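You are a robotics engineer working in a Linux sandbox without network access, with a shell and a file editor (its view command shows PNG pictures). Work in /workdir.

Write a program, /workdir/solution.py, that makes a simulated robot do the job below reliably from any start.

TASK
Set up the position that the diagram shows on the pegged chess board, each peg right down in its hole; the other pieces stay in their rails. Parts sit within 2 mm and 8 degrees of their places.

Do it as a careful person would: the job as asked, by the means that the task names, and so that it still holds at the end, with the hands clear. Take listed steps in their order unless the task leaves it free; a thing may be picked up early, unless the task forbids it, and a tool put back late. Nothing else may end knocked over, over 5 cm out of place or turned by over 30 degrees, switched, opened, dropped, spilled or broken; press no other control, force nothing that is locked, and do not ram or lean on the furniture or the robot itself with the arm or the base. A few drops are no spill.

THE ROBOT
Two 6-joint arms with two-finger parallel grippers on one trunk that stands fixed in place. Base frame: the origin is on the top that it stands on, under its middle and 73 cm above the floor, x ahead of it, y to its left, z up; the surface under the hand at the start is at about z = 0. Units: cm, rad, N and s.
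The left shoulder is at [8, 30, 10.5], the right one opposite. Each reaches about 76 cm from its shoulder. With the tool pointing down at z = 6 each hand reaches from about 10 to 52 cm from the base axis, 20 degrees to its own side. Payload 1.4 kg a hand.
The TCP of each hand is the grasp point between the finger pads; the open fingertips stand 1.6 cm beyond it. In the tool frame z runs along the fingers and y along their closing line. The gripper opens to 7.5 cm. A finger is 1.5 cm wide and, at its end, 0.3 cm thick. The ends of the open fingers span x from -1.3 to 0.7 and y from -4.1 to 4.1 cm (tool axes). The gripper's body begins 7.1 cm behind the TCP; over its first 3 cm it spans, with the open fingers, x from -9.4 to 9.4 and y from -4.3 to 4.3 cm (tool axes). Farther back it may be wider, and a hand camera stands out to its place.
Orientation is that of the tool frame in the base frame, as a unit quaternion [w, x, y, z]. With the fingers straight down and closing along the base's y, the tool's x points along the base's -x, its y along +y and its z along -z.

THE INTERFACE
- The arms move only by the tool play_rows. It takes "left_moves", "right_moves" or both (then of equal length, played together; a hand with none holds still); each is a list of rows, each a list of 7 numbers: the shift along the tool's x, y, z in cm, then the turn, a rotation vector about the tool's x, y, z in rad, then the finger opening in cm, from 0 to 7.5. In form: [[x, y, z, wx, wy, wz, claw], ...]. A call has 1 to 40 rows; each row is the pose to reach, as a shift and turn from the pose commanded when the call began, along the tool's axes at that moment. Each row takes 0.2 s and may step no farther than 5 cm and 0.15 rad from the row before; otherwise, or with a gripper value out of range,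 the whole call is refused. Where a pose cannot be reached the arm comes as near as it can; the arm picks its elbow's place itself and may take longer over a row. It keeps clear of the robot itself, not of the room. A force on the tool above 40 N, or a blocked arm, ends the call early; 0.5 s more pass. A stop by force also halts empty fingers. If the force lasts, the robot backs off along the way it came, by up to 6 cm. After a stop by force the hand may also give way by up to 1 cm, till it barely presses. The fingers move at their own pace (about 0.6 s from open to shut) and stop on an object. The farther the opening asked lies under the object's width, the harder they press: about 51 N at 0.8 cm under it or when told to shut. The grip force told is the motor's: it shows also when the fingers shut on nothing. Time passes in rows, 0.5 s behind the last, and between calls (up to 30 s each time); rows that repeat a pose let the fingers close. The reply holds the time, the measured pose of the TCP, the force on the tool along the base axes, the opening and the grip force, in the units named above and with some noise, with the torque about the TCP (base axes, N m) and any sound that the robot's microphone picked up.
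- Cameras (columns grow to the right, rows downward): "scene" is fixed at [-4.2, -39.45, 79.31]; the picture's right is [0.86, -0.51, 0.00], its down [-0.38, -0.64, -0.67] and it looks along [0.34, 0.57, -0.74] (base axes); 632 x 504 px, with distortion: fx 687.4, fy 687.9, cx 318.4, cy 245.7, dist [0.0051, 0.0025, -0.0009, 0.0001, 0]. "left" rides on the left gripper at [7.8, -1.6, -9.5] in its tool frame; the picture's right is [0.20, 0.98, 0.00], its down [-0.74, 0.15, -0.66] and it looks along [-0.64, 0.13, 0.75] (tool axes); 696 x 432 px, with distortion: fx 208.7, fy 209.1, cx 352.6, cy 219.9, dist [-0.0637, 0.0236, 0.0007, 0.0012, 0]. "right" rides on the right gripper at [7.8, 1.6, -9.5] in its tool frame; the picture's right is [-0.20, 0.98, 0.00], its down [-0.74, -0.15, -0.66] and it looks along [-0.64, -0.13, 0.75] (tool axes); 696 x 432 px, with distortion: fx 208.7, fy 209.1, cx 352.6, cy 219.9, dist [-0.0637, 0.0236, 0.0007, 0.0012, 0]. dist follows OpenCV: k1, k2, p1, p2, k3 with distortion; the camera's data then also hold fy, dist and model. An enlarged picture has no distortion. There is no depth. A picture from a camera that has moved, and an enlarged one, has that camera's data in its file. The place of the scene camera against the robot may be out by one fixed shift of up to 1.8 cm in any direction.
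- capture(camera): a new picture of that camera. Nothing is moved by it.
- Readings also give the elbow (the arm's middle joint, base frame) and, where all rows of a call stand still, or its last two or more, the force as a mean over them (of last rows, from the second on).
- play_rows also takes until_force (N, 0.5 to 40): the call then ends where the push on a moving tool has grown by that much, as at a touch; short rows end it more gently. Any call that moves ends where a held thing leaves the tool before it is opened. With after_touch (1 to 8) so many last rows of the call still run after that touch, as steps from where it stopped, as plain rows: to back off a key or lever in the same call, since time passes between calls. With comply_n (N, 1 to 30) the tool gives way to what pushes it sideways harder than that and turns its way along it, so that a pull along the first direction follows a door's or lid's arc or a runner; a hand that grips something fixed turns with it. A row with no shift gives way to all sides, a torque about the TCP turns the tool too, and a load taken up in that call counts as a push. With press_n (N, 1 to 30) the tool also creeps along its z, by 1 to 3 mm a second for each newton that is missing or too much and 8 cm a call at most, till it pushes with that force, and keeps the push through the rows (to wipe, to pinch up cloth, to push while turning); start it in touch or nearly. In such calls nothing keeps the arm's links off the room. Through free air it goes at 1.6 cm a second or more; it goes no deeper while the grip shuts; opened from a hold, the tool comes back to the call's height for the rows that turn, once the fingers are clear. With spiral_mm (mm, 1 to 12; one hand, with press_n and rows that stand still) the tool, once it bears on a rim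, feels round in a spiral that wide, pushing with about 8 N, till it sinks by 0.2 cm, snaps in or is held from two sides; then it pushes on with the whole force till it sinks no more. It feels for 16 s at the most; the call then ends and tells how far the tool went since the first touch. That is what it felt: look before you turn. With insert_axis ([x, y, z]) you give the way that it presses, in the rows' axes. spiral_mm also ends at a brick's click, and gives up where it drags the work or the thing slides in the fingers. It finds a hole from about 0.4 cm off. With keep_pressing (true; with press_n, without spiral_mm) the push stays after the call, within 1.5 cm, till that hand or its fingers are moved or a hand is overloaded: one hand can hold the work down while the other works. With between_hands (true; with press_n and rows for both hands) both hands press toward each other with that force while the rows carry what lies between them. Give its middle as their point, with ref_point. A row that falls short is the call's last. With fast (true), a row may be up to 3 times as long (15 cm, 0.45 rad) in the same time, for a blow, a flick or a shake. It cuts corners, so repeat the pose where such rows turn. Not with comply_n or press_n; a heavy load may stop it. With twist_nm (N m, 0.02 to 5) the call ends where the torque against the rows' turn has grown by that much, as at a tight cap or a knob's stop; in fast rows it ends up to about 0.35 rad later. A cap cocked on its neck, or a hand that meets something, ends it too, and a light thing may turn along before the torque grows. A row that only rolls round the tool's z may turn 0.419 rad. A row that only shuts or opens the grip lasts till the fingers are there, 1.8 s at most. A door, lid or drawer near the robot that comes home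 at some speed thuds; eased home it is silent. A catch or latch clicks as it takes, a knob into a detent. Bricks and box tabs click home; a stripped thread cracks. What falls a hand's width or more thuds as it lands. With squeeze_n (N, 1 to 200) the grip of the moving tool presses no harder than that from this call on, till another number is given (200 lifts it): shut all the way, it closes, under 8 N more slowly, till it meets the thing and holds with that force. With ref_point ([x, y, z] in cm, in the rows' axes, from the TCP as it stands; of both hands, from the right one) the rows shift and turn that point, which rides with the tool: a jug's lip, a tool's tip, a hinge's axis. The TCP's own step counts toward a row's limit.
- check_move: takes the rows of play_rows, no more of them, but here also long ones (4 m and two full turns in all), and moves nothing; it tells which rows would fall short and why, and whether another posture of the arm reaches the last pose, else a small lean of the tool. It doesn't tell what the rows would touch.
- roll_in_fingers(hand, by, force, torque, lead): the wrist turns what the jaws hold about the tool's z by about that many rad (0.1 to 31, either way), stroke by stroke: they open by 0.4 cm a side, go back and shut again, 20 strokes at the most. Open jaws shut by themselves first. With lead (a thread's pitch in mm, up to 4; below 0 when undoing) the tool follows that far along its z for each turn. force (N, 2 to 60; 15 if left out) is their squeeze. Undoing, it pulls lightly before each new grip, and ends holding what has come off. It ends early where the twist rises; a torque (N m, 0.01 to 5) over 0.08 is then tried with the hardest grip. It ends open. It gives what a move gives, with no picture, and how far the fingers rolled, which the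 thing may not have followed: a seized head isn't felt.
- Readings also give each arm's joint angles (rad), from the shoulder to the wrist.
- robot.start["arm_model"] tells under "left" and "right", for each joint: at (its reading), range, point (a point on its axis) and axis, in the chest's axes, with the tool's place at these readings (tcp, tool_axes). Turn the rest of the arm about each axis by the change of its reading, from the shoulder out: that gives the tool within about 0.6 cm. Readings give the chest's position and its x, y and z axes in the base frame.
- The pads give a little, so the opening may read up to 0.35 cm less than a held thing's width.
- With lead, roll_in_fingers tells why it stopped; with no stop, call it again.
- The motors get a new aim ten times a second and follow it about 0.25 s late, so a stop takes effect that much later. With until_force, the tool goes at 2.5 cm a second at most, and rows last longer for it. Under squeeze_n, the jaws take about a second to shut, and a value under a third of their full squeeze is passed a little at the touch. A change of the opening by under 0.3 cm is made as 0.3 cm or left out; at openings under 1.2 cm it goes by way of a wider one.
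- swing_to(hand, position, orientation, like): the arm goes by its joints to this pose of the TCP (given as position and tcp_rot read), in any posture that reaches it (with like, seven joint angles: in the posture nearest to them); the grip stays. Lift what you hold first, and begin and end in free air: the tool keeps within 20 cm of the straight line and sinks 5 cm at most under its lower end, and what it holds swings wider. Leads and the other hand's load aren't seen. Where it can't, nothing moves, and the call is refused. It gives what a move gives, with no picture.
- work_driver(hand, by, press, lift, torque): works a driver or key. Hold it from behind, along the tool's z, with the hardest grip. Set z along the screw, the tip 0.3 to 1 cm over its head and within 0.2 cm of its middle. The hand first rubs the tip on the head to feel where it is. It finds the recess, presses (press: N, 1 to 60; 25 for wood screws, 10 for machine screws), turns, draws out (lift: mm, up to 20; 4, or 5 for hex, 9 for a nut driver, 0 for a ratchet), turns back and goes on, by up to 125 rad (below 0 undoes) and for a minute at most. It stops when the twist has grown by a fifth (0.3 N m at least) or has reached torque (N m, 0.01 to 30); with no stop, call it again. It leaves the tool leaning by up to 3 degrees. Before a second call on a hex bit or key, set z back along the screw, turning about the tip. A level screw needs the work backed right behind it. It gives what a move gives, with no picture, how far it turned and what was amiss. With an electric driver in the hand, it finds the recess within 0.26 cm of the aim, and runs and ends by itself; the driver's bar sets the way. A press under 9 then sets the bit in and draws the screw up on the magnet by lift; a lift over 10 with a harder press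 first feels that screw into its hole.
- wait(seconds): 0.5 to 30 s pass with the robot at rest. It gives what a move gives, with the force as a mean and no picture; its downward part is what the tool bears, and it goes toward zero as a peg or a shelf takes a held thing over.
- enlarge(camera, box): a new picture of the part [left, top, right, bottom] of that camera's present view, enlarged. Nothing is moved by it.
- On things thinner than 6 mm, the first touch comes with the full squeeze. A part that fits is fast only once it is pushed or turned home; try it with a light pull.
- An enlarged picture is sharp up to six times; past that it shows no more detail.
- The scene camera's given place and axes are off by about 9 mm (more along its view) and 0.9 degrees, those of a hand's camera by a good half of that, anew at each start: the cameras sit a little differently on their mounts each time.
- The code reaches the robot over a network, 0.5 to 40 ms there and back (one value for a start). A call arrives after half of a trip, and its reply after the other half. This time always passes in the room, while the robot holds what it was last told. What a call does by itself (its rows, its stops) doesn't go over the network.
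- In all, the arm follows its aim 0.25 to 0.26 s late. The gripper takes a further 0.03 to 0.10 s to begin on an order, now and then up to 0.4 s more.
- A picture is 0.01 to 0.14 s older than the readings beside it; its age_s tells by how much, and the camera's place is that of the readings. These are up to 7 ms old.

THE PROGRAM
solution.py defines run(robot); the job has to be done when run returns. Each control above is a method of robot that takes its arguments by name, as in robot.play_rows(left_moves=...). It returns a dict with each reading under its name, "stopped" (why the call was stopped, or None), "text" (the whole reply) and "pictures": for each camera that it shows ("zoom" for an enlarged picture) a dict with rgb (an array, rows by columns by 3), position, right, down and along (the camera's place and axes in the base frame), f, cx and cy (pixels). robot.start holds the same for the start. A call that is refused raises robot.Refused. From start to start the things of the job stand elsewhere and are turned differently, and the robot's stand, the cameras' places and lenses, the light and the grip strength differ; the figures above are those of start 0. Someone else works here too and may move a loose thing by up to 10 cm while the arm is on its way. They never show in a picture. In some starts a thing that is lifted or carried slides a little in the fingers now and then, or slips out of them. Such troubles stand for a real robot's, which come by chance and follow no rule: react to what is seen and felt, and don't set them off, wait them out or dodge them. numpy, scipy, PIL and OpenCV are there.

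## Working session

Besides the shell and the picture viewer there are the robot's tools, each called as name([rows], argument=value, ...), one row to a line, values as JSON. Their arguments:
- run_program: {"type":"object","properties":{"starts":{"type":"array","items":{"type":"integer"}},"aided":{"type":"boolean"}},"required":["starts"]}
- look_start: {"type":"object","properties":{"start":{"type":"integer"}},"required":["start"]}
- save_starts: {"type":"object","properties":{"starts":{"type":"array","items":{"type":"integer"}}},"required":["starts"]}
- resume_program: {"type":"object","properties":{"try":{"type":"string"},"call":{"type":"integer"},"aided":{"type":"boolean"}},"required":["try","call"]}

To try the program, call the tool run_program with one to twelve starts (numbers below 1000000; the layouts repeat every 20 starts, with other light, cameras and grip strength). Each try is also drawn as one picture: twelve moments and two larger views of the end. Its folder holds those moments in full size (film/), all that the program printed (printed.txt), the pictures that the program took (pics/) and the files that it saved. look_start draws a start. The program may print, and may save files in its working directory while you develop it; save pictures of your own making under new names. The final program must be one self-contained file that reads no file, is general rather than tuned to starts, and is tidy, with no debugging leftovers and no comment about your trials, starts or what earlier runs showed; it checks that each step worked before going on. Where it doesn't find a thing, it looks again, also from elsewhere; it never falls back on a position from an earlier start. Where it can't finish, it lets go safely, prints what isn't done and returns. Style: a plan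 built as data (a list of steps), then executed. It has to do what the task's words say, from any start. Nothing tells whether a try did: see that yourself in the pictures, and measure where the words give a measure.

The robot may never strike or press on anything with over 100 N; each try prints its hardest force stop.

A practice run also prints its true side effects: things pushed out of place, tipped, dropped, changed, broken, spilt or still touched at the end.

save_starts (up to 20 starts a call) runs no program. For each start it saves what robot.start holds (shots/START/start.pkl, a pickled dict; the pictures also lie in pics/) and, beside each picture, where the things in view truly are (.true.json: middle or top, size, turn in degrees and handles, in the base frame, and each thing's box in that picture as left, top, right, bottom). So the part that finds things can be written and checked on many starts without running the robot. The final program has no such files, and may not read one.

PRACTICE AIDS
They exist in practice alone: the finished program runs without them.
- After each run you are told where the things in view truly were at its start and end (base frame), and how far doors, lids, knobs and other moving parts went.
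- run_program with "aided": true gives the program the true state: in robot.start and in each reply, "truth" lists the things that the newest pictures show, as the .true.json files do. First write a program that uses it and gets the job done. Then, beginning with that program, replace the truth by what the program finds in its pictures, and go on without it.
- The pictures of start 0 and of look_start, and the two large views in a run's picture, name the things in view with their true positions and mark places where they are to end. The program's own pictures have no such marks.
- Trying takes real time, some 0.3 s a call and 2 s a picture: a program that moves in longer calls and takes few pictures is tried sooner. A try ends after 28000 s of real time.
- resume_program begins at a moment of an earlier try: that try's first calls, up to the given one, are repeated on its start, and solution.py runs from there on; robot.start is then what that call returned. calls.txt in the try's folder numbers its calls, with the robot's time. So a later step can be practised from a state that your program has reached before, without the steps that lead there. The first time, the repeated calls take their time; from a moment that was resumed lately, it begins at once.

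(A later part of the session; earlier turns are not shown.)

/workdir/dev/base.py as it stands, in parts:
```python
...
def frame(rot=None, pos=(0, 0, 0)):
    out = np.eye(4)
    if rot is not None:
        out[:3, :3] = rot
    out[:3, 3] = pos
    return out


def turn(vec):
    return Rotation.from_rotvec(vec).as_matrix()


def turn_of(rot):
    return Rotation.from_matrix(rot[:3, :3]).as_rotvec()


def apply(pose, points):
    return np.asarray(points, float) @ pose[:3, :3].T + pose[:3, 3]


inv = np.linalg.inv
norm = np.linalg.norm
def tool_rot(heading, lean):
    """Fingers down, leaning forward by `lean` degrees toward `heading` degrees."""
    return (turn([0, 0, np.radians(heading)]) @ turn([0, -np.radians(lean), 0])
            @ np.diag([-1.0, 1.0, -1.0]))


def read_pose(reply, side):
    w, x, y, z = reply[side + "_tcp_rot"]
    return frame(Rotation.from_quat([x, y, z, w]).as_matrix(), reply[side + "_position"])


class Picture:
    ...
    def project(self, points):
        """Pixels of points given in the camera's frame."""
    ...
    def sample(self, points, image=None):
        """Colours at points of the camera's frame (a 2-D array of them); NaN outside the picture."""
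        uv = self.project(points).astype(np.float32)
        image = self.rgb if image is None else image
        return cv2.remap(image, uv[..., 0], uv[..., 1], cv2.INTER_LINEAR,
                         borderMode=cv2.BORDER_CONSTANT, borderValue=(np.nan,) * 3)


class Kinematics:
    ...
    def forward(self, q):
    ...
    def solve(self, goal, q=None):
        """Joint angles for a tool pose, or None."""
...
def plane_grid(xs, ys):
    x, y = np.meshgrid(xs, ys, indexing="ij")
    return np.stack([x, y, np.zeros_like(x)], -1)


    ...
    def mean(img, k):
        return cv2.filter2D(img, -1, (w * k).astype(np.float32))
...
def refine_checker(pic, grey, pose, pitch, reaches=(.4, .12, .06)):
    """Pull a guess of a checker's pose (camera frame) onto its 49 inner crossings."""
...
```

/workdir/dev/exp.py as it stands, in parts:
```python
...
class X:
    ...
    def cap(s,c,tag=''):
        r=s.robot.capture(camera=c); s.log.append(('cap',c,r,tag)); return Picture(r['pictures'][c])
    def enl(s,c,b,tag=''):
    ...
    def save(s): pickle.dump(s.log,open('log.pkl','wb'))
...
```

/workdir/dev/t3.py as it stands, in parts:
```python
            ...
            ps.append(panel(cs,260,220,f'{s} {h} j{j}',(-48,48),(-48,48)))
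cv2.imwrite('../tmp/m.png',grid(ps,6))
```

View /workdir/tmp/m.png

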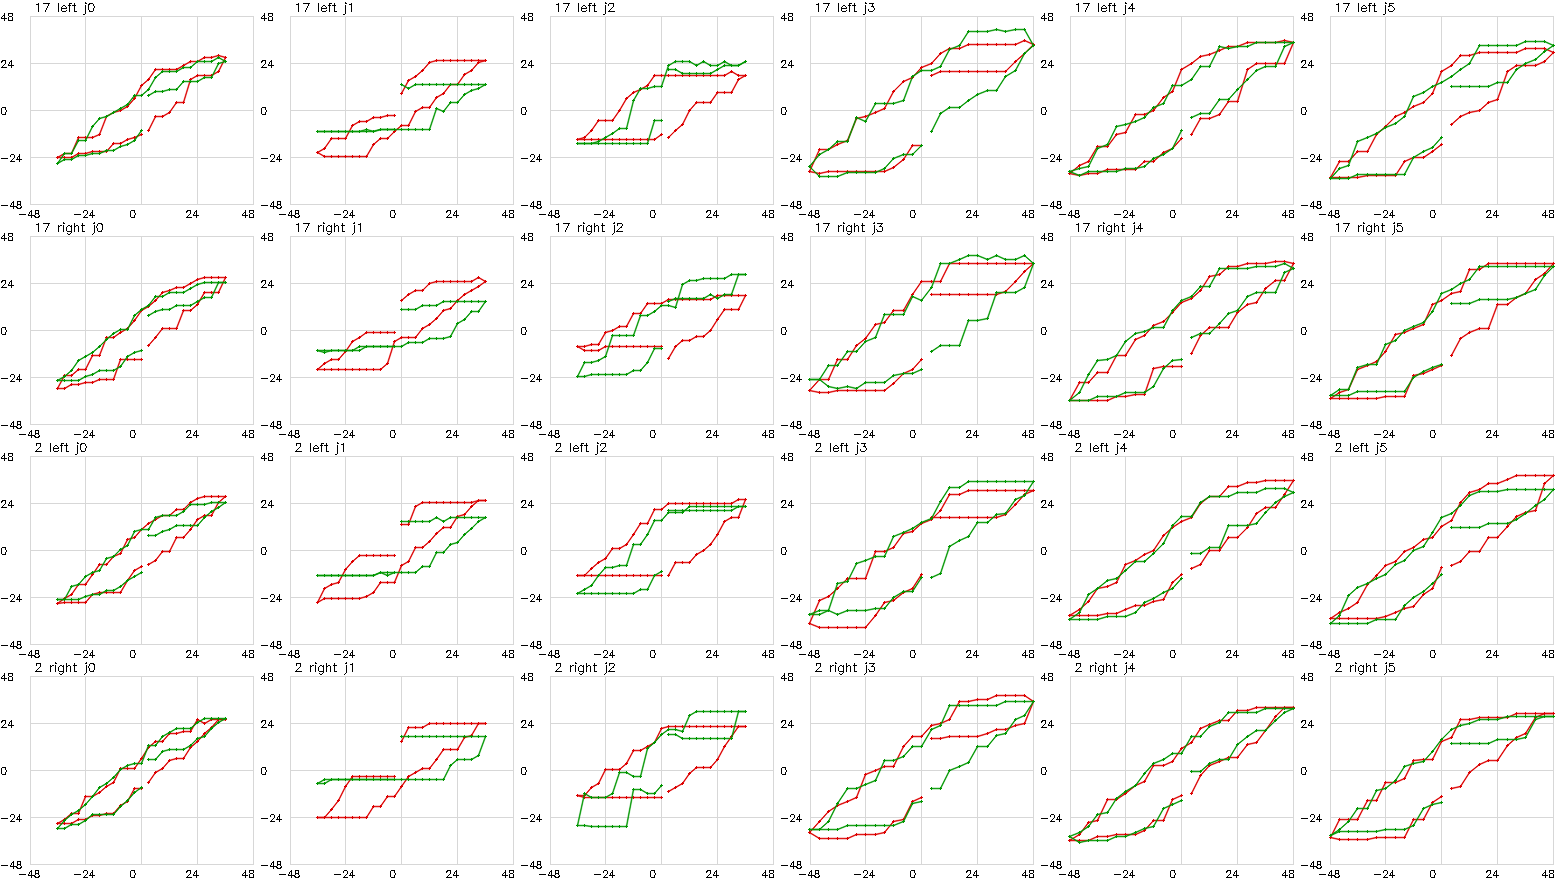

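View /workdir/tmp/m2.png

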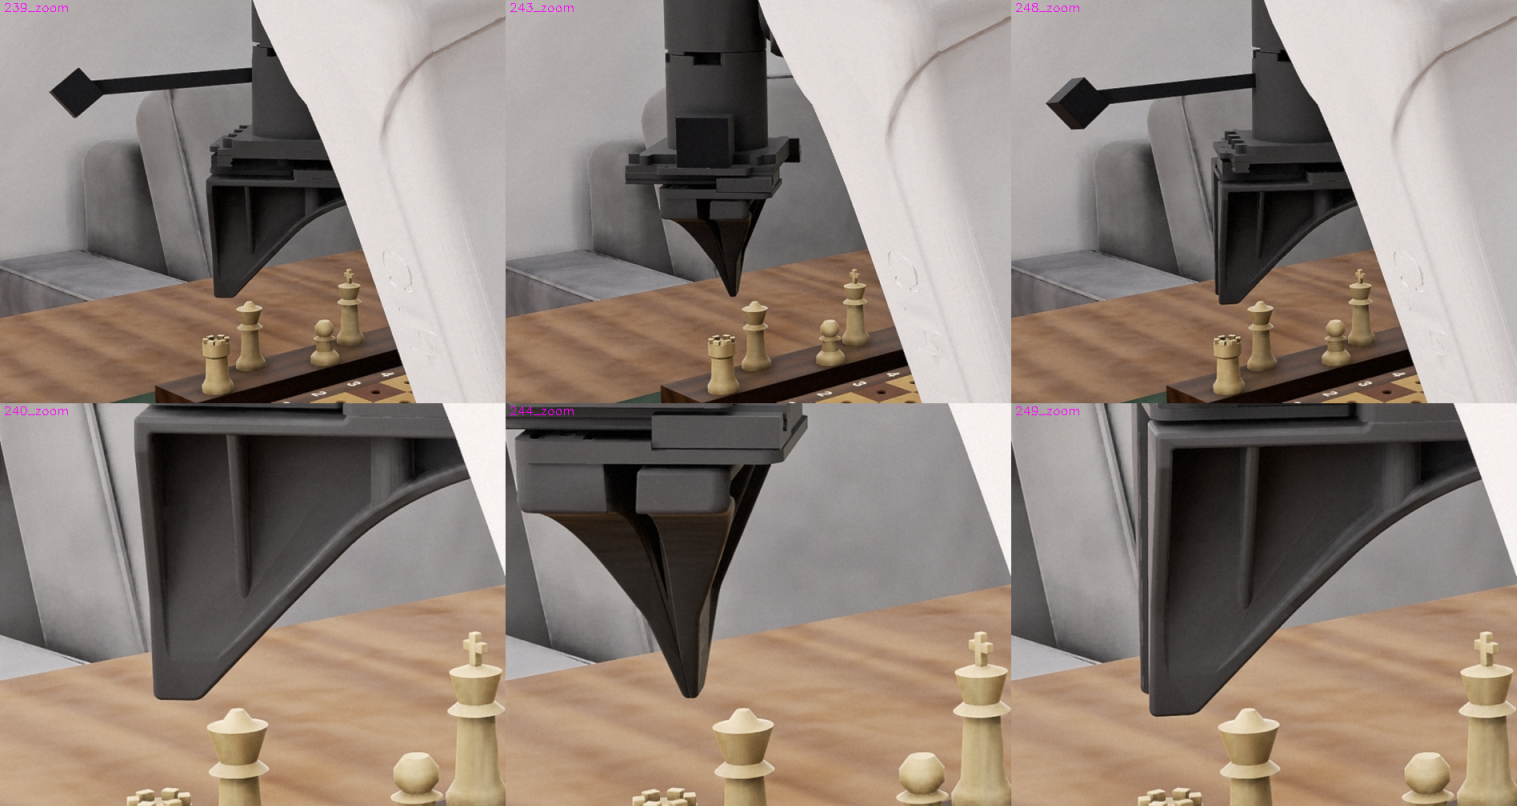

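```bash
cd /workdir/dev && cat > t4.py <<'EOF'
from base import *
import pickle
log=pickle.load(open('../runs/004_start17/log.pkl','rb'))
B=frame(None,[36.7,0,3.3])
Z=[Picture(r['pictures']['zoom']) for k,c,r,t in log if k=='enl']
pic=Z[0]
best=None
for dx in (-1.5,0,1.5):
  for dy in (-1.5,0,1.5):
    res=refine_checker(pic,pic.rgb[...,1].copy(),inv(pic.pose)@B@frame(None,[dx,dy,0]),3.0)
    if res is None: continue
    cam=B@inv(res[0]); print(dx,dy,len(res[1]),(cam[:3,3]-pic.pose[:3,3]).round(2))
    if best is None or len(res[1])>best[0]: best=(len(res[1]),cam)
cam=best[1]; np.save('cam17.npy',cam)
ims=[]
for nm,p,z in (('R',(25.2,19.1),1),('Q',(29.8,21.9),1),('P',(34.4,19.1),2),('K',(39,21.9),2),('B',(43.6,19.1),3),('N',(48.2,21.9),3)):
    o=np.array([*p,3.1]); d=o-cam[:3,3]; d[2]=0; d/=norm(d); r=np.array([d[1],-d[0],0])
    zs=np.arange(6.2,-.6,-.008); us=np.arange(-1.3,1.3,.008)
    P=o+zs[:,None,None]*np.array([0,0,1])+us[None,:,None]*r
    im=np.nan_to_num(Z[z].sample(apply(inv(cam),P))).astype(np.uint8)[...,::-1].copy()
    for zz in np.arange(0,6.1,.5):
        v=int((6.2-zz)/.008); cv2.line(im,(0,v),(330,v),(255,0,0) if zz%1==0 else (255,160,160),1); cv2.putText(im,'%.1f'%zz,(0,v-2),0,.4,(255,255,255))
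    for u in (-1,-.5,0,.5,1): cv2.line(im,(int((u+1.3)/.008),0),(int((u+1.3)/.008),900),(255,0,0),1)
    ims.append(im)
cv2.imwrite('../tmp/m.png',np.hstack(ims))
EOF
python3 t4.py
```

```text
-1.5 0 26 [ 0.11 -1.55  0.43]
-1.5 1.5 26 [ 0.11 -1.55  0.43]
0 -1.5 14 [-2.91  1.49  0.42]
1.5 -1.5 14 [-2.91  1.49  0.42]
```

View /workdir/tmp/m.png

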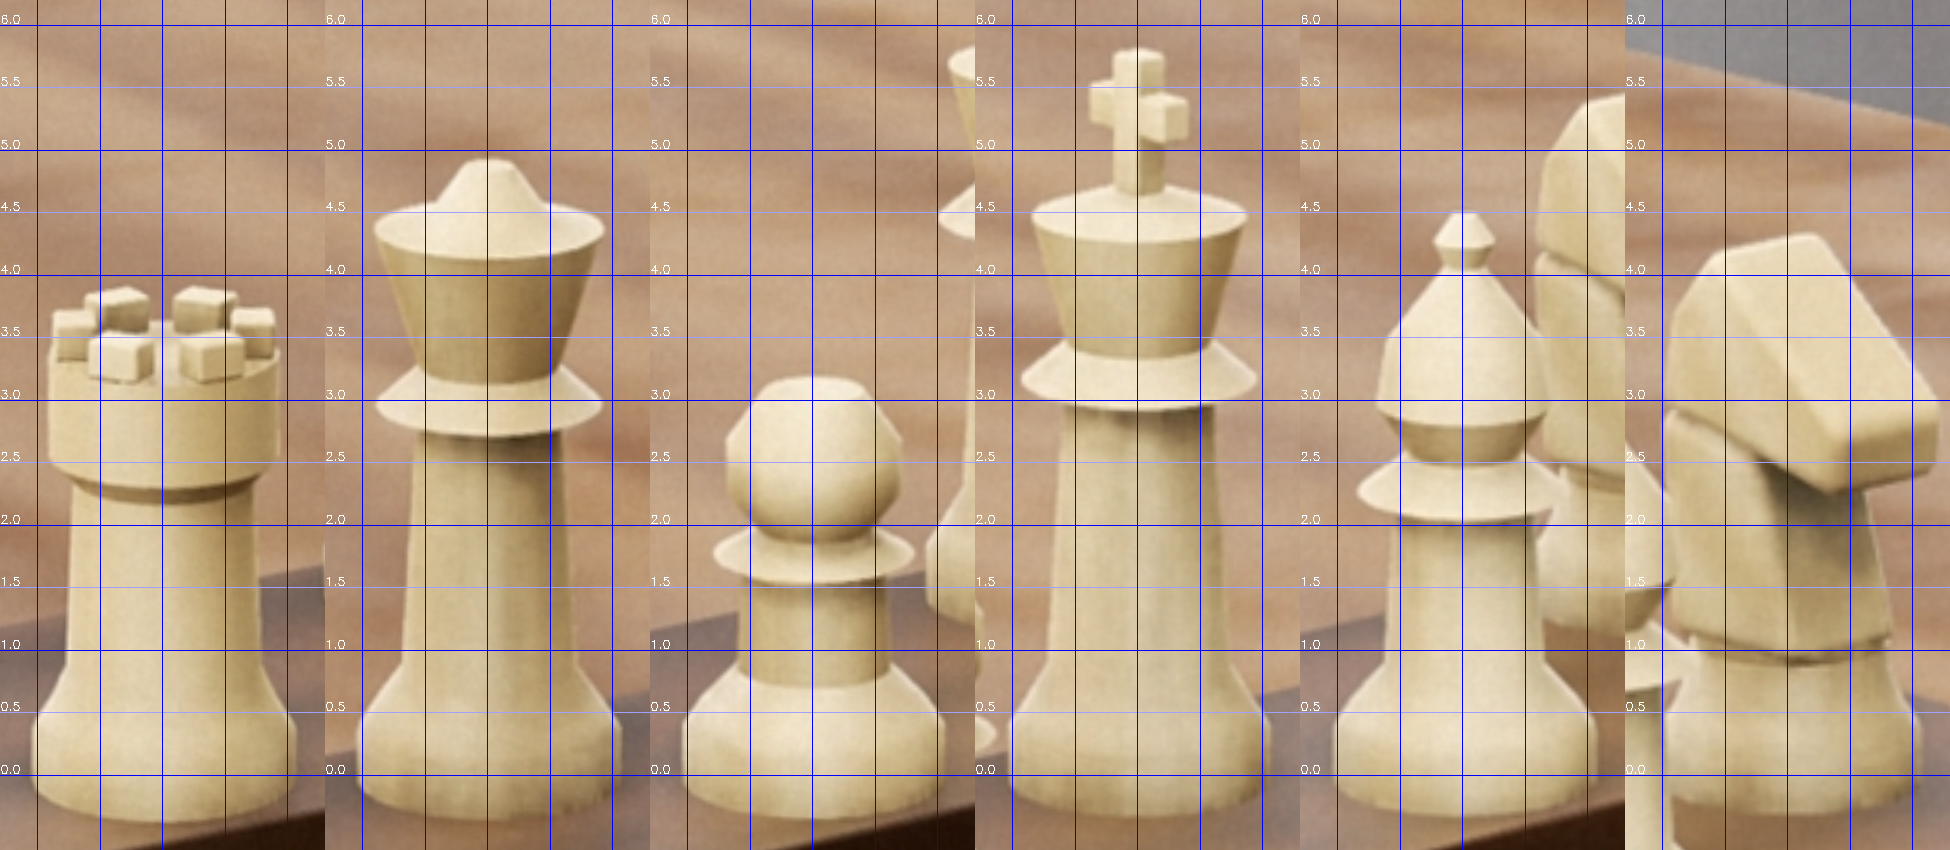

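```bash
cd /workdir/dev && cat > t5.py <<'EOF'
from base import *
import pickle
log=pickle.load(open('../runs/005_start17/log.pkl','rb'))
cam=np.load('cam17.npy')
ims=[]
T=None;n=0
for k,c,r,t in log:
    if k=='go': T=read_pose(r,'left')
    if k=='enl':
        n+=1
        if n not in (2,4): continue
        pic=Picture(r['pictures']['zoom'])
        zs=np.arange(-7,3,.0125); us=np.arange(5,-7,-.0125) if n==2 else np.arange(-4,4,.0125)
        ax=np.array([1,0,0]) if n==2 else np.array([0,1,0])
        P=zs[:,None,None]*np.array([0,0,1])+us[None,:,None]*ax
        im=np.nan_to_num(pic.sample(apply(inv(cam)@T,P)))
        im=(255*(im/255)**.6).astype(np.uint8)[...,::-1].copy()
        for z in range(-7,3): v=int((z+7)/.0125); cv2.line(im,(0,v),(2000,v),(255,0,0)); cv2.putText(im,str(z),(0,v-2),0,.4,(0,0,255))
        for u in range(-7,6):
            v=int(abs(u-us[0])/.0125); cv2.line(im,(v,0),(v,2000),(255,0,0)); cv2.putText(im,str(u),(v,12),0,.4,(0,0,255)) if us.min()<=u<=us.max() else 0
        ims.append(im)
cv2.imwrite('../tmp/m.png',np.hstack(ims))
EOF
python3 t5.py
```

```text
(no output)
```

View /workdir/tmp/m.png

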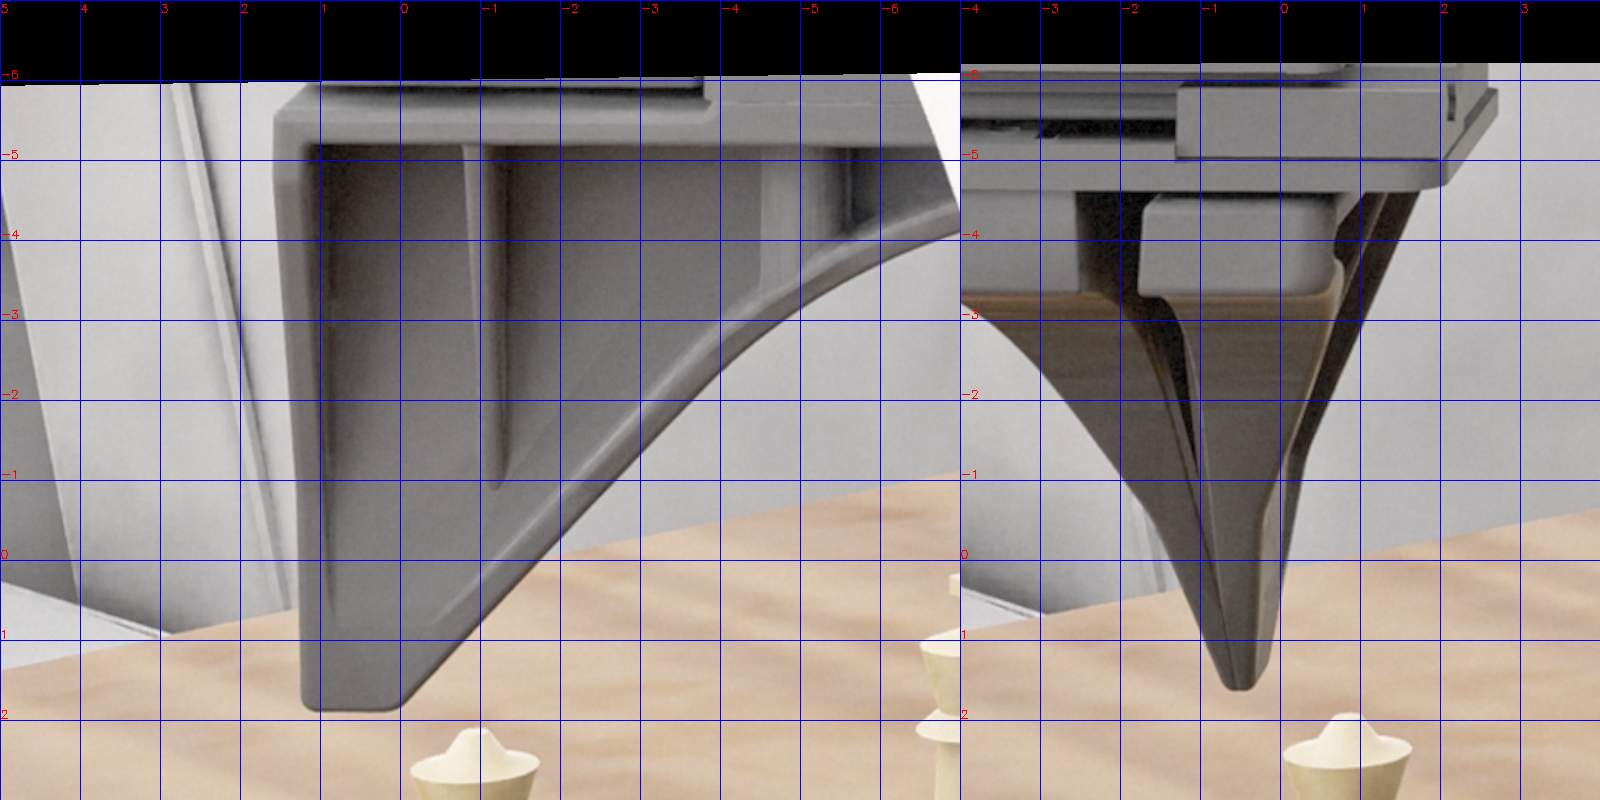

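```bash
cd /workdir/dev && cat > shapes.py <<'EOF'


FOOT = [(1.045, 0), (1.045, .35)]
PROFILES = {
    "pawn": FOOT + [(.61, .88), (.6, 1.65), (.8, 1.77), (.5, 1.98), (.69, 2.3), (.7, 2.68), (.42, 3.08)],
    "rook": FOOT + [(.78, .85), (.72, 2.38), (.92, 2.58), (.92, 3.38), (.88, 3.68)],
    "knight": FOOT + [(.8, .85), (.8, 1.1)],
    "bishop": FOOT + [(.65, .9), (.57, 2.15), (.84, 2.27), (.45, 2.6), (.69, 2.97), (.62, 3.5), (.16, 4.08),
                      (.24, 4.27), (.1, 4.5)],
    "queen": FOOT + [(.7, .88), (.58, 2.8), (.91, 2.95), (.56, 3.25), (.92, 4.35), (.42, 4.5), (.2, 4.88)],
    "king": FOOT + [(.72, .9), (.6, 3.0), (.94, 3.17), (.58, 3.47), (.86, 4.47), (.3, 4.68), (.18, 4.7), (.18, 5.8)],
}
PEG = [(.2, -.9), (.3, -.75), (.3, 0)]


def lathe(profile, sides=28):
    a = np.arange(sides) * 2 * np.pi / sides
    rings = [np.column_stack([r * np.cos(a), r * np.sin(a), np.full(sides, z)]) for r, z in profile]
    return [np.vstack(pair) for pair in zip(rings, rings[1:])]


def finger_parts(opening, whole=False):
    """Convex parts of both fingers in the tool's frame: their ends, or all of them."""
    levels = [(1.6, -.55, .58, .2), (1.47, -.78, .68, .3), (-.6, -2.7, .78, .6)]
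    parts = []
    for s in (1, -1):
        def ring(z, back, front, thick):
            return [(x, s * (opening / 2 + y), z) for x in (back, front) for y in (0, thick)]
        parts.append(np.array([p for level in levels for p in ring(*level)]))
        if whole:
            parts.append(np.array(ring(*levels[-1]) + ring(-5.5, -7, 1.0, 2.8)))
    return parts


def hulls_of(pic, parts, pose):
    out = []
    for verts in parts:
        uv = pic.project(apply(pose, verts))
        order = cv2.convexHull(uv.astype(np.float32), clockwise=False, returnPoints=False)[:, 0]
        edge = np.roll(uv[order], -1, 0) - uv[order]
        length = np.maximum(norm(edge, axis=1), 1e-6)
        out.append((verts[order], uv[order], np.column_stack([edge[:, 1], -edge[:, 0]]) / length[:, None], length))
    return out


def depth_in(hull, pixels):
    """How far pixels lie inside a hull (negative outside)."""
    _, uv, normals, _ = hull
    return ((uv * normals).sum(1) - pixels @ normals.T).min(1)


def outline(pic, parts, pose, covers=(), spacing=3.0):
    """Points of a body's visible outline (in its own frame) and their outward normals in the picture."""
    hulls = hulls_of(pic, parts, pose)
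    points, normals = [], []
    for k, (verts, uv, normal, length) in enumerate(hulls):
        ends = np.cumsum(length)
        s = np.arange(spacing / 2, min(ends[-1], 4000), spacing)
        i = np.searchsorted(ends, s)
        t = (1 - (ends[i] - s) / length[i])[:, None]
        p = verts[i] * (1 - t) + np.roll(verts, -1, 0)[i] * t
        px = pic.project(apply(pose, p))
        keep = (px > 3).all(1) & (px < np.array(pic.rgb.shape[1::-1]) - 4).all(1)
        for j, other in enumerate(hulls):
            if j != k:
                keep &= depth_in(other, px + .3 * normal[i]) < 0
        for cover in covers:
            keep &= depth_in(cover, px) < -4
        points.append(p[keep])
        normals.append(normal[i][keep])
    return np.vstack(points), np.vstack(normals)


def edge_strength(pic, pixels, normals, shade):
    """Step across the outline at these pixels; shade -1 wants a dark inside, 0 takes any step."""
    if not hasattr(pic, "slopes"):
        soft = np.log(cv2.GaussianBlur(pic.rgb, (0, 0), 1.0) + 25)
        pic.slopes = [cv2.Sobel(soft, -1, *d, ksize=3) / 8 for d in ((1, 0), (0, 1))]
    uv = pixels.astype(np.float32)
    gx, gy = (cv2.remap(g, uv[..., 0], uv[..., 1], cv2.INTER_LINEAR) for g in pic.slopes)
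    step = gx * normals[..., :1] + gy * normals[..., 1:]
    if shade < 0:
        return np.maximum(step.max(-1), 0)
    return norm(step, axis=-1) / 1.5


def fit_outline(pic, parts, pose, sigma, shade, search, covers=(), prior=None):
    """Fit a body's pose (camera frame) to the edges of a picture.

    sigma: how far each of the six motions in the body's frame (three turns, three shifts) may go from the prior."""
    prior = pose if prior is None else prior
    sigma = np.asarray(sigma, float)
    points, normals = outline(pic, parts, pose, covers)
    if len(points) < 20:
        return pose, 0.0
    px = pic.project(apply(pose, points))
    if search:
        k = np.arange(-search, search + 1, 1.5)
        shifts = plane_grid(k, k).reshape(-1, 3)[:, :2]
        pick = np.s_[::max(1, len(px) // 150)]
        gain = edge_strength(pic, px[None, pick] + shifts[:, None], normals[None, pick], shade)
        best = shifts[(gain / (gain + .03)).mean(1).argmax()]
        depth = apply(pose, points)[:, 2].mean()
        pose = frame(None, [*(best / pic.f * depth), 0]) @ pose
    for reach in (7, 5, 4, 3, 2.5, 2.5):
        points, normals = outline(pic, parts, pose, covers)
        if len(points) < 20:
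            return pose, 0.0
        px = pic.project(apply(pose, points))
        offsets = np.arange(-reach, reach + .1, .25)
        gain = edge_strength(pic, px[:, None] + offsets[None, :, None] * normals[:, None], normals[:, None], shade)
        peak = np.zeros_like(gain)
        peak[:, 1:-1] = np.where((gain[:, 1:-1] >= gain[:, :-2]) & (gain[:, 1:-1] > gain[:, 2:]), gain[:, 1:-1], 0)
        at = (peak / (peak + .03) * np.exp(-.5 * (offsets / reach) ** 2)).argmax(1)
        strength = peak[np.arange(len(at)), at]
        trust = np.clip((strength - .008) / .03, 0, 1)
        seen = offsets[at]
        jac = np.column_stack([((pic.project(apply(pose @ frame(turn(d[:3]), d[3:]), points)) - px) * normals).sum(1) / 1e-3
                               for d in np.eye(6) * 1e-3])
        away = inv(prior) @ pose
        away = np.r_[turn_of(away), away[:3, 3]]
        step = np.zeros(6)
        for _ in range(6):
            w = trust / (1 + ((seen - jac @ step) / (reach / 3.5)) ** 2) ** 2 / 6
            step = np.linalg.solve(jac.T @ (jac * w[:, None]) + np.diag(sigma ** -2.0), jac.T @ (w * seen) - away / sigma ** 2)
        pose = pose @ frame(turn(step[:3]), step[3:])
    return pose, float((trust * (abs(seen - jac @ step) < 1.3)).mean())
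EOF
cat > draw.py <<'EOF'


def draw(pic, items, scale=1):
    im = cv2.resize(pic.rgb[..., ::-1].astype(np.uint8), None, fx=scale, fy=scale, interpolation=cv2.INTER_CUBIC)
    for parts, pose, col, *cov in items:
        p, n = outline(pic, parts, pose, cov[0] if cov else (), spacing=5 / scale)
        for u in (pic.project(apply(pose, p)) + .5) * scale - .5:
            cv2.circle(im, (int(u[0] * 8), int(u[1] * 8)), 6, col, -1, cv2.LINE_AA, 3)
    return im
EOF
cat > t6.py <<'EOF'
for f in ('base','shapes','draw'): exec(open(f+'.py').read())
import pickle,time
np.set_printoptions(precision=3,suppress=True,linewidth=150)
log=pickle.load(open('../runs/002_start17/log.pkl','rb'))
st=pickle.load(open('../shots/17/start.pkl','rb'))
M=inv(Picture(st['pictures']['left']).pose)@read_pose(st,'left')
print(inv(M))
ims=[]
for k,c,r in log:
    if k=='go' and c=='left': w=r['left_grip_width']
    if k=='enl' and c=='left':
        pic=Picture(r['pictures']['zoom'])
        if not 200<pic.c[0]<500 or pic.f[0]<400: continue
        parts=finger_parts(w); cov=hulls_of(pic,finger_parts(w,True)[1::2],M)
        t=time.time()
        P,q=fit_outline(pic,parts,M,[.02,.02,.02,.5,.5,.5],-1,40,cov)
        D=inv(M)@P; print(w,q,D[:3,3],np.degrees(turn_of(D)),time.time()-t)
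        ims.append(draw(pic,[(parts,M,(255,0,0),cov),(parts,P,(0,0,255),cov)],2)[150:750,300:1250])
cv2.imwrite('../tmp/m.png',np.hstack(ims[:2]))
EOF
python3 t6.py
```

```text
[[ 0.2   -0.74  -0.643  7.852]
 [ 0.98   0.151  0.132 -1.641]
 [-0.001 -0.656  0.755 -9.385]
 [ 0.     0.     0.     1.   ]]
7.5 0.6024104199010317 [-0.127 -0.267  0.141] [-0.737 -0.038  0.269] 0.1123049259185791
0.0 0.6628272491181209 [-0.192 -0.272 -0.084] [-0.019 -0.063 -0.019] 0.026727914810180664
3.5 0.6627585627987266 [-0.058 -0.299  0.006] [-0.256 -0.095 -0.246] 0.04073929786682129
```

View /workdir/tmp/m.png

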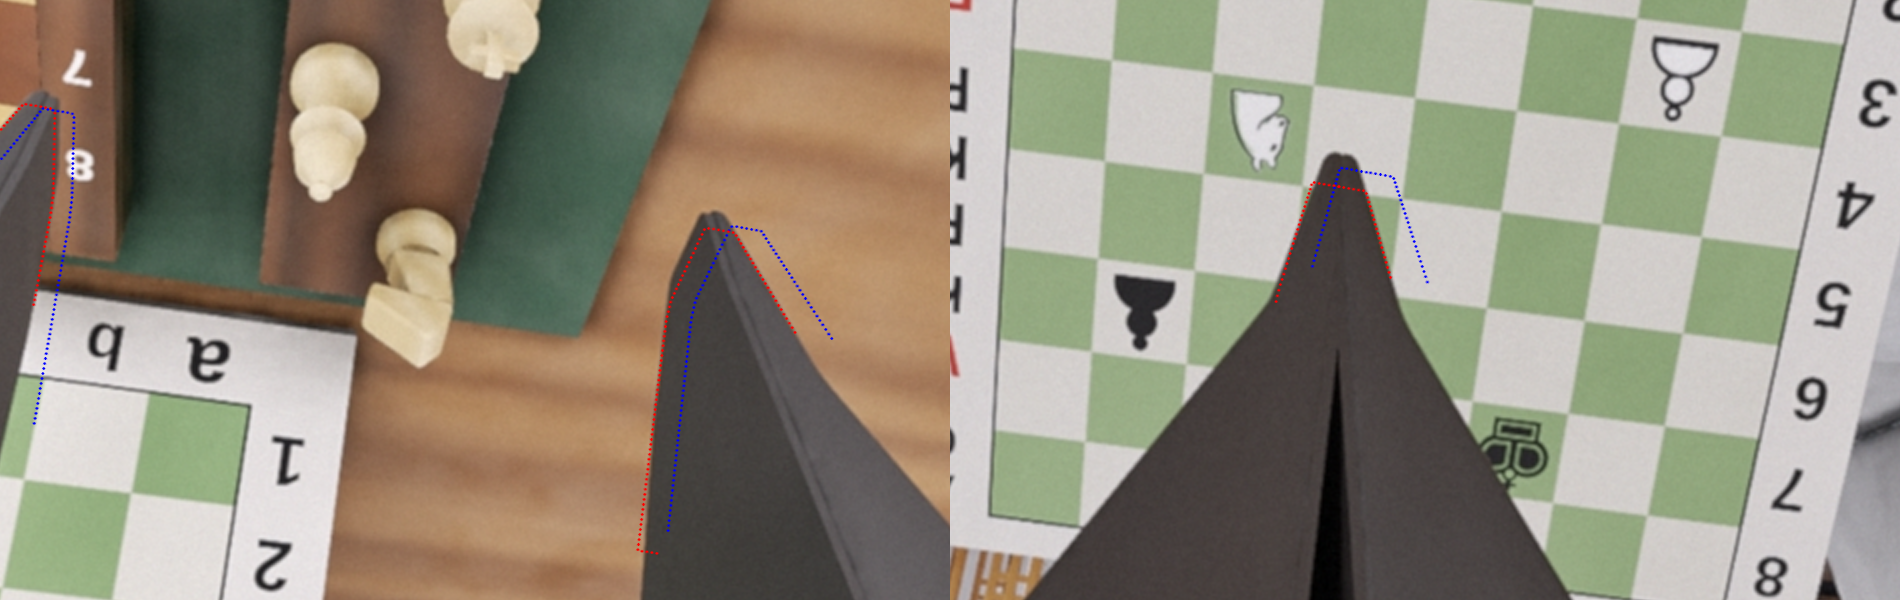

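```bash
cd /workdir/dev && cat > t7.py <<'EOF'
for f in ('base','shapes','draw'): exec(open(f+'.py').read())
import pickle,time
from scipy.optimize import minimize
np.set_printoptions(precision=3,suppress=True,linewidth=150)
log=pickle.load(open('../runs/002_start17/log.pkl','rb'))
st=pickle.load(open('../shots/17/start.pkl','rb'))
M=inv(Picture(st['pictures']['left']).pose)@read_pose(st,'left')
data=[]
for k,c,r in log:
    if k=='go' and c=='left': w=r['left_grip_width']
    if k=='enl' and c=='left':
        pic=Picture(r['pictures']['zoom'])
        if not 200<pic.c[0]<500 or pic.f[0]<400: continue
        data.append((pic,w))
def model(p,w):
    lv=[(1.6,-.5,.58,p[0],p[1]),(1.47,-.78+p[7],.68,0,p[2]),(-.5,-2.65+p[5],.78,p[4],p[3])]
    return [np.array([(x,s*(w/2+y),z) for z,b,f,i,o in lv for x in (b,f) for y in (i,o)]) for s in (1,-1)]
def pose(p): return M@frame(turn(p[11:14]*.1),p[8:11])
def cost(p):
    c=0
    for pic,w in data:
        cov=hulls_of(pic,finger_parts(w,True)[1::2],pose(p))
        pts,n=outline(pic,model(p,w),pose(p),cov,1.0)
        g=edge_strength(pic,pic.project(apply(pose(p),pts))[None],n[None],-1)
        wt=np.where(pts[:,2]>1.4,3,1)
        c-=(np.sqrt(g[0])*wt).sum()/wt.sum()
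    return c+.3*(p[11:14]**2).sum()
p=np.array([.04,.14,.22,.6,0,0,0,0,-.0,-.28,.25,0,0,0])
for it in range(3):
    r=minimize(cost,p,method='Nelder-Mead',options=dict(initial_simplex=np.vstack([p,p+np.eye(14)*.05]),maxfev=2500,adaptive=True)); p=r.x; print(r.fun,p)
ims=[draw(pic,[(model(p,w),pose(p),(0,0,255))],2)[150:750,300:1250] for pic,w in data]
cv2.imwrite('../tmp/m.png',np.hstack(ims[:2]))
EOF
python3 t7.py
```

```text
-1.2001135455664413 [ 0.006  0.156  0.165  0.508  0.055  0.1    0.026  0.079 -0.065 -0.287  0.328 -0.097  0.085 -0.05 ]
-1.2049614364566603 [ 0.006  0.148  0.157  0.507  0.052  0.094  0.06   0.105 -0.068 -0.288  0.335 -0.108  0.066 -0.051]
-1.2049823404904094 [ 0.006  0.148  0.157  0.507  0.052  0.094  0.061  0.105 -0.068 -0.288  0.335 -0.108  0.066 -0.051]
```

View /workdir/tmp/m.png

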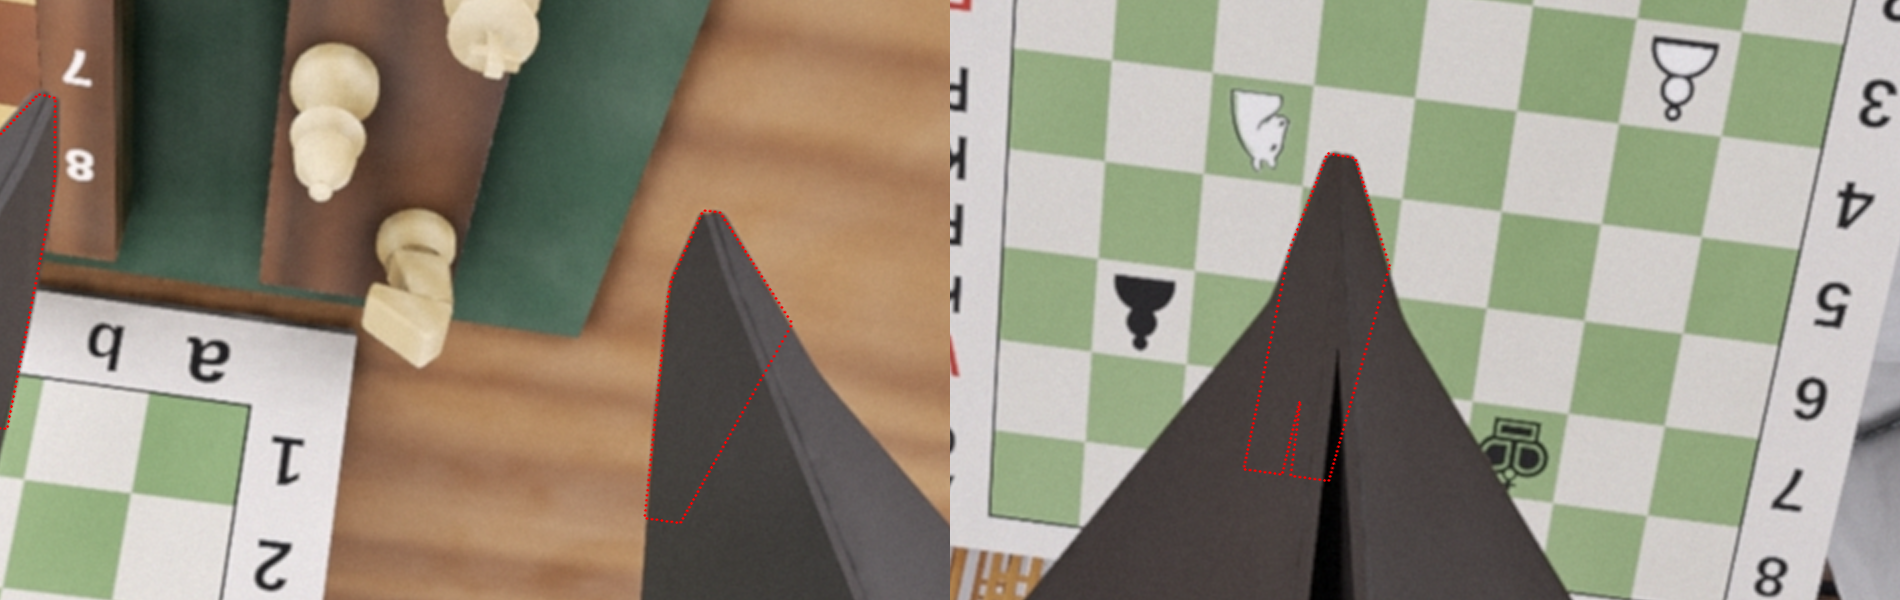

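```bash
cd /workdir/dev && python3 - <<'EOF'
s=open('shapes.py').read()
s=s.replace("levels = [(1.6, -.55, .58, .2), (1.47, -.78, .68, .3), (-.6, -2.7, .78, .6)]","levels = [(1.6, -.5, .58, 0, .14), (1.47, -.68, .68, 0, .17), (-.5, -2.55, .78, .05, .51)]")
s=s.replace("def ring(z, back, front, thick):","def ring(z, back, front, inner, outer):").replace("for y in (0, thick)]","for y in (inner, outer)]").replace("ring(-5.5, -7, 1.0, 2.8)","ring(-5.5, -7, 1.0, .2, 2.8)")
open('shapes.py','w').write(s)
EOF
cat > arm0.py <<'EOF'

import pickle
np.set_printoptions(precision=2,suppress=True,linewidth=170)
LOG=open('log.txt','w'); REC=[]
def say(*a): print(*a,file=LOG,flush=True)
class Arm:
    def __init__(s,robot,side,board):
        s.robot,s.side=robot,side; s.r=robot.start
        s.kin=Kinematics(robot.start,side); s.pose=read_pose(s.r,side); s.cmd=s.pose; s.g=7.5
        s.q=s.kin.at.copy()
        s.mount=inv(Picture(robot.start['pictures'][side]).pose)@s.pose
        s.fingers=s.mount; s.board=board
        s.band=np.array([[.009,.012,.017,.016,.013,.015]]*2)
    def note(s,r):
        s.r=r; h=s.side; s.pose=read_pose(r,h); s.width=r[h+'_grip_width']; s.force=np.array(r[h+'_force'])
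        q=np.array(r[h+'_joint angles'])[s.kin.used]; q2=s.kin.solve(s.pose,q)
        s.q=q if q2 is None else (q+q2)/2
        s.extra=[l for l in r['text'].split('\n') if not l.startswith(('left_','right_','chest','time_s','truth')) and 'joints allow' not in l]
        if s.extra or r['stopped']: say('   !!',r['stopped'],s.extra)
    def swing(s,T):
        q=Rotation.from_matrix(T[:3,:3]).as_quat()
        s.note(s.robot.swing_to(hand=s.side,position=T[:3,3].tolist(),orientation=[float(v) for v in (q[3],*q[:3])])); s.cmd=T
    def go(s,T,g=None,step=3,hold=0,**k):
        if g is not None: s.g=g
        D=inv(s.cmd)@T; d=D[:3,3]; w=turn_of(D)
        n=int(max(1,np.ceil(norm(d)/step),np.ceil(norm(w)/.12)))
        rows=[[float(x) for x in [*(d*(i+1)/n),*(w*(i+1)/n),s.g]] for i in range(n)]
        rows+=[rows[-1]]*hold
        s.note(s.robot.play_rows(**{s.side+'_moves':rows},**k)); s.cmd=T
    def goal(s,G): return s.board@G@inv(s.fingers)@s.mount
    def true(s): return inv(s.board)@s.pose@inv(s.mount)@s.fingers
    def settle(s,T,point,tol=(.06,.06,.08),tries=12):
        tol=np.array([*tol,.012,.012,.02]); tr=[]
        for it in range(tries):
            _,J=s.kin.forward(s.q)
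            arm=s.pose[:3,:3]@point
            J=np.vstack([J[:3]+np.cross(J[3:].T,arm).T,J[3:]])/tol[:,None]
            e=np.r_[apply(T,point)-apply(s.pose,point),turn_of(T[:3,:3]@s.pose[:3,:3].T)]/tol
            tr.append(round(float(norm(e)),1))
            if norm(e)<1.3: break
            best=None
            for m in range(1,64):
                use=np.array([m>>j&1 for j in range(6)],bool)
                dq=np.zeros(6); dq[use]=np.linalg.lstsq(J[:,use],e,rcond=None)[0]
                c=norm(e-J@dq)**2+((norm(J,axis=0)*.0025)**2)[use].sum()
                if best is None or c<best[0]: best=(c,dq,use)
            _,dq,use=best
            way=(dq>0).astype(int); j=np.arange(6)
            qc0=s.kin.solve(s.cmd,s.q)
            lead=np.clip(qc0-s.q,-.6*s.band[0],.6*s.band[1])
            qc=np.where(use,s.q+dq+np.sign(dq)*s.band[way,j],s.q+lead)
            q0=s.q
            s.go(s.kin.forward(qc)[0],step=.6)
            moved=(s.q-q0)*np.sign(dq)>.0012
            lag=(qc-s.q)*np.sign(dq)
            s.band[way,j]=np.clip(np.where(use,np.where(moved,.5*s.band[way,j]+.5*lag,s.band[way,j]+.002),s.band[way,j]),.002,.04)
        say('   settle',tr)
    def look(s,tag=''):
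        r=s.robot.capture(camera=s.side); pic=Picture(r['pictures'][s.side])
        res=refine_checker(pic,pic.rgb[...,1].copy(),inv(pic.pose)@s.board,3.0)
        if res is None: say('no board'); return
        s.board=pic.pose@res[0]; s.pose=pic.pose@s.mount
        say('   look',tag,len(res[1]),'%.2f'%res[3].mean(),'tip',apply(s.true(),[0,0,1.6]),np.degrees(turn_of(s.true()[:3,:3]@s.want[:3,:3].T)) if hasattr(s,'want') else '','F',s.force,'w',s.width)
        return pic
    def zoom(s,point,half,tag=''):
        pic=Picture(s.robot.start['pictures'][s.side]); u,v=pic.project(apply(s.fingers,point))
        r=s.robot.enlarge(camera=s.side,box=[int(x) for x in (u-half*1.6,v-half,u+half*1.6,v+half)])
        z=Picture(r['pictures']['zoom'])
        REC.append(dict(tag=tag,side=s.side,pic=r['pictures']['zoom'],board=s.board,fingers=s.fingers,width=s.width,truth=r.get('truth')))
        return z
    def calib(s):
        z=s.zoom([0,0,.6],60,'calib'); cov=hulls_of(z,finger_parts(s.width,True)[1::2],s.mount)
        s.fingers,q=fit_outline(z,finger_parts(s.width),s.mount,[.01,.01,.01,.5,.5,.5],-1,45,cov)
        D=inv(s.mount)@s.fingers; say('calib',q,D[:3,3],np.degrees(turn_of(D)))
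def tip_pose(p,R): return frame(R,np.array(p,float)-R@[0,0,1.6])
def square(n): return np.array([(int(n[1])-4.5)*3,(3.5-'abcdefgh'.index(n[0]))*3,0])
TIP=np.array([0,0,1.6]); UP=np.array([0,0,1.])
EOF
cat > e4.py <<'EOF'
def run(robot):
    B=frame(None,np.array([t for t in robot.start['truth'] if t['name']=='pegged chess board'][0]['centre'])+[0,0,1.2])
    a=Arm(robot,'left',B)
    a.swing(frame(tool_rot(-10,25),[33,27,18]))
    a.go(a.goal(tip_pose([3,5,14],tool_rot(-20,30)))); a.look(); a.calib()
    for nm,seat,ht,dest,hd in (('pawn',[-2.3,19.1,-.2],1.1,'b3',-45),('king',[2.3,21.9,-.2],2.3,'g2',-45),('rook',[-11.5,19.1,-.2],1.7,'d1',-45)):
        say('=====',nm)
        seat=np.array(seat); R=tool_rot(hd,25); a.want=frame(R)
        a.go(a.goal(tip_pose(seat+UP*8,R)),g=3.4); a.look('above')
        a.go(a.goal(tip_pose(seat+UP*(ht+2),R)),step=2); a.look('near')
        for k in range(3):
            a.settle(a.goal(tip_pose(seat+UP*ht,R)),TIP,(.1,.1,.1)); a.look('at')
            if norm(apply(a.true(),TIP)-seat-UP*ht)<.15: break
        a.zoom([0,0,1.6],42,nm+' open')
        a.go(a.cmd,g=0,hold=2); a.look('shut'); a.zoom([0,0,1.6],42,nm+' shut')
        held=inv(a.true())@frame(None,seat)
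        say('grip',a.r['left_gripper_force'])
        for k in range(5):
            a.go(frame(None,UP*.5)@a.cmd); say('  lift',apply(a.true(),TIP),a.force,a.width)
        a.go(frame(None,UP*6)@a.cmd); a.look('up'); a.zoom([0,0,1.6],42,nm+' up')
        d=square(dest)
        a.go(a.goal(frame(None,d+UP*8)@inv(held))); a.look('over')
        a.go(a.goal(frame(None,d+UP*2.2)@inv(held))); a.look('low')
        peg=apply(held,[0,0,-.9])
        for k in range(3):
            a.settle(a.goal(frame(None,d+UP*1.2)@inv(held)),peg); a.look('hover')
            e=apply(a.true(),peg)-d-UP*.3; say('  peg err',e)
            if norm(e)<.1: break
        a.zoom([0,0,1.6],42,nm+' hover')
        t=a.r['time_s']
        a.go(a.cmd,hold=3,press_n=10,spiral_mm=3,insert_axis=(a.true()[:3,:3].T@-UP).tolist())
        say('time',a.r['time_s']-t)
        a.cmd=a.pose
        a.look('in'); say('  peg',apply(a.true(),peg)-d); a.zoom([0,0,1.6],42,nm+' in')
        a.go(a.cmd,g=3.4,hold=1); a.look('open'); a.zoom([0,0,1.6],42,nm+' released')
        a.go(frame(None,UP*8)@a.cmd)
        a.swing(a.pose)
    pickle.dump(REC,open('rec.pkl','wb'))
EOF
cat base.py shapes.py arm0.py e4.py > ../solution.py
```

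```text
(no output)
```

run_program(starts=[17], aided=true)

```text
start 17: the program ran to its end; ended at 174 s after 199 calls; force stops 1, the hardest at 40 N; side effects: none; picture: runs/006_start17/film.png
truly, at the start (base frame, cm): pegged chess board middle [36.7, 0.0, 2.1], turned -90.0 degrees; pegged white rook middle [25.2, 19.1, 4.5], turned -90.0 degrees; pegged white pawn middle [34.4, 19.1, 4.2], turned -90.0 degrees; pegged white king middle [39.0, 21.9, 5.6], turned -90.0 degrees; pegged white knight middle [48.2, 21.8, 4.8], turned -90.0 degrees; pegged black king middle [34.4, -21.9, 5.6], turned 90.0 degrees; pegged black pawn middle [43.6, -21.9, 4.2], turned 90.0 degrees; pegged black knight middle [39.0, -19.0, 4.8], turned 90.0 degrees; pegged white bishop middle [43.6, 19.1, 4.9], turned -90.0 degrees; peg rail middle [36.7, 20.5, 2.0], turned -90.0 degrees; peg rail middle [36.7, -20.5, 2.0], turned -90.0 degrees; pegged white queen middle [29.8, 21.9, 5.1], turned -90.0 degrees; pegged black queen middle [48.2, -19.1, 5.1], turned 90.0 degrees; pegged black rook middle [29.8, -19.1, 4.5], turned 90.0 degrees; chess project board middle [37.2, 0.0, 0.5], turned -90.0 degrees; chess diagram middle [64.5, 0.0, 13.3], turned -90.0 degrees
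truly, at the end (base frame, cm): pegged chess board middle [36.8, 0.0, 2.1], turned -90.0 degrees; pegged white rook middle [26.3, 1.4, 4.7], turned -89.0 degrees; pegged white pawn middle [32.3, 7.5, 4.4], turned -91.0 degrees; pegged white king middle [31.0, -10.9, 4.3], turned -157.0 degrees; pegged white knight middle [48.1, 21.8, 4.8], turned -90.0 degrees; pegged black bishop middle [25.2, -21.9, 4.9], turned 90.0 degrees; pegged black king middle [34.4, -21.9, 5.6], turned 90.0 degrees; pegged black pawn middle [43.6, -21.9, 4.2], turned 90.0 degrees; pegged black knight middle [39.0, -19.0, 4.8], turned 90.0 degrees; peg rail middle [36.7, -20.5, 2.0], turned -90.0 degrees; pegged black queen middle [48.2, -19.1, 5.1], turned 90.0 degrees; pegged black rook middle [29.8, -19.1, 4.5], turned 90.0 degrees; chess project board middle [37.2, 0.0, 0.5], turned -90.0 degrees; pegged white queen middle [29.7, 21.9, 5.1], turned -90.0 degrees; peg rail middle [36.6, 20.5, 2.0], turned -90.0 degrees; pegged white bishop middle [43.5, 19.1, 4.9], turned -90.0 degrees
```

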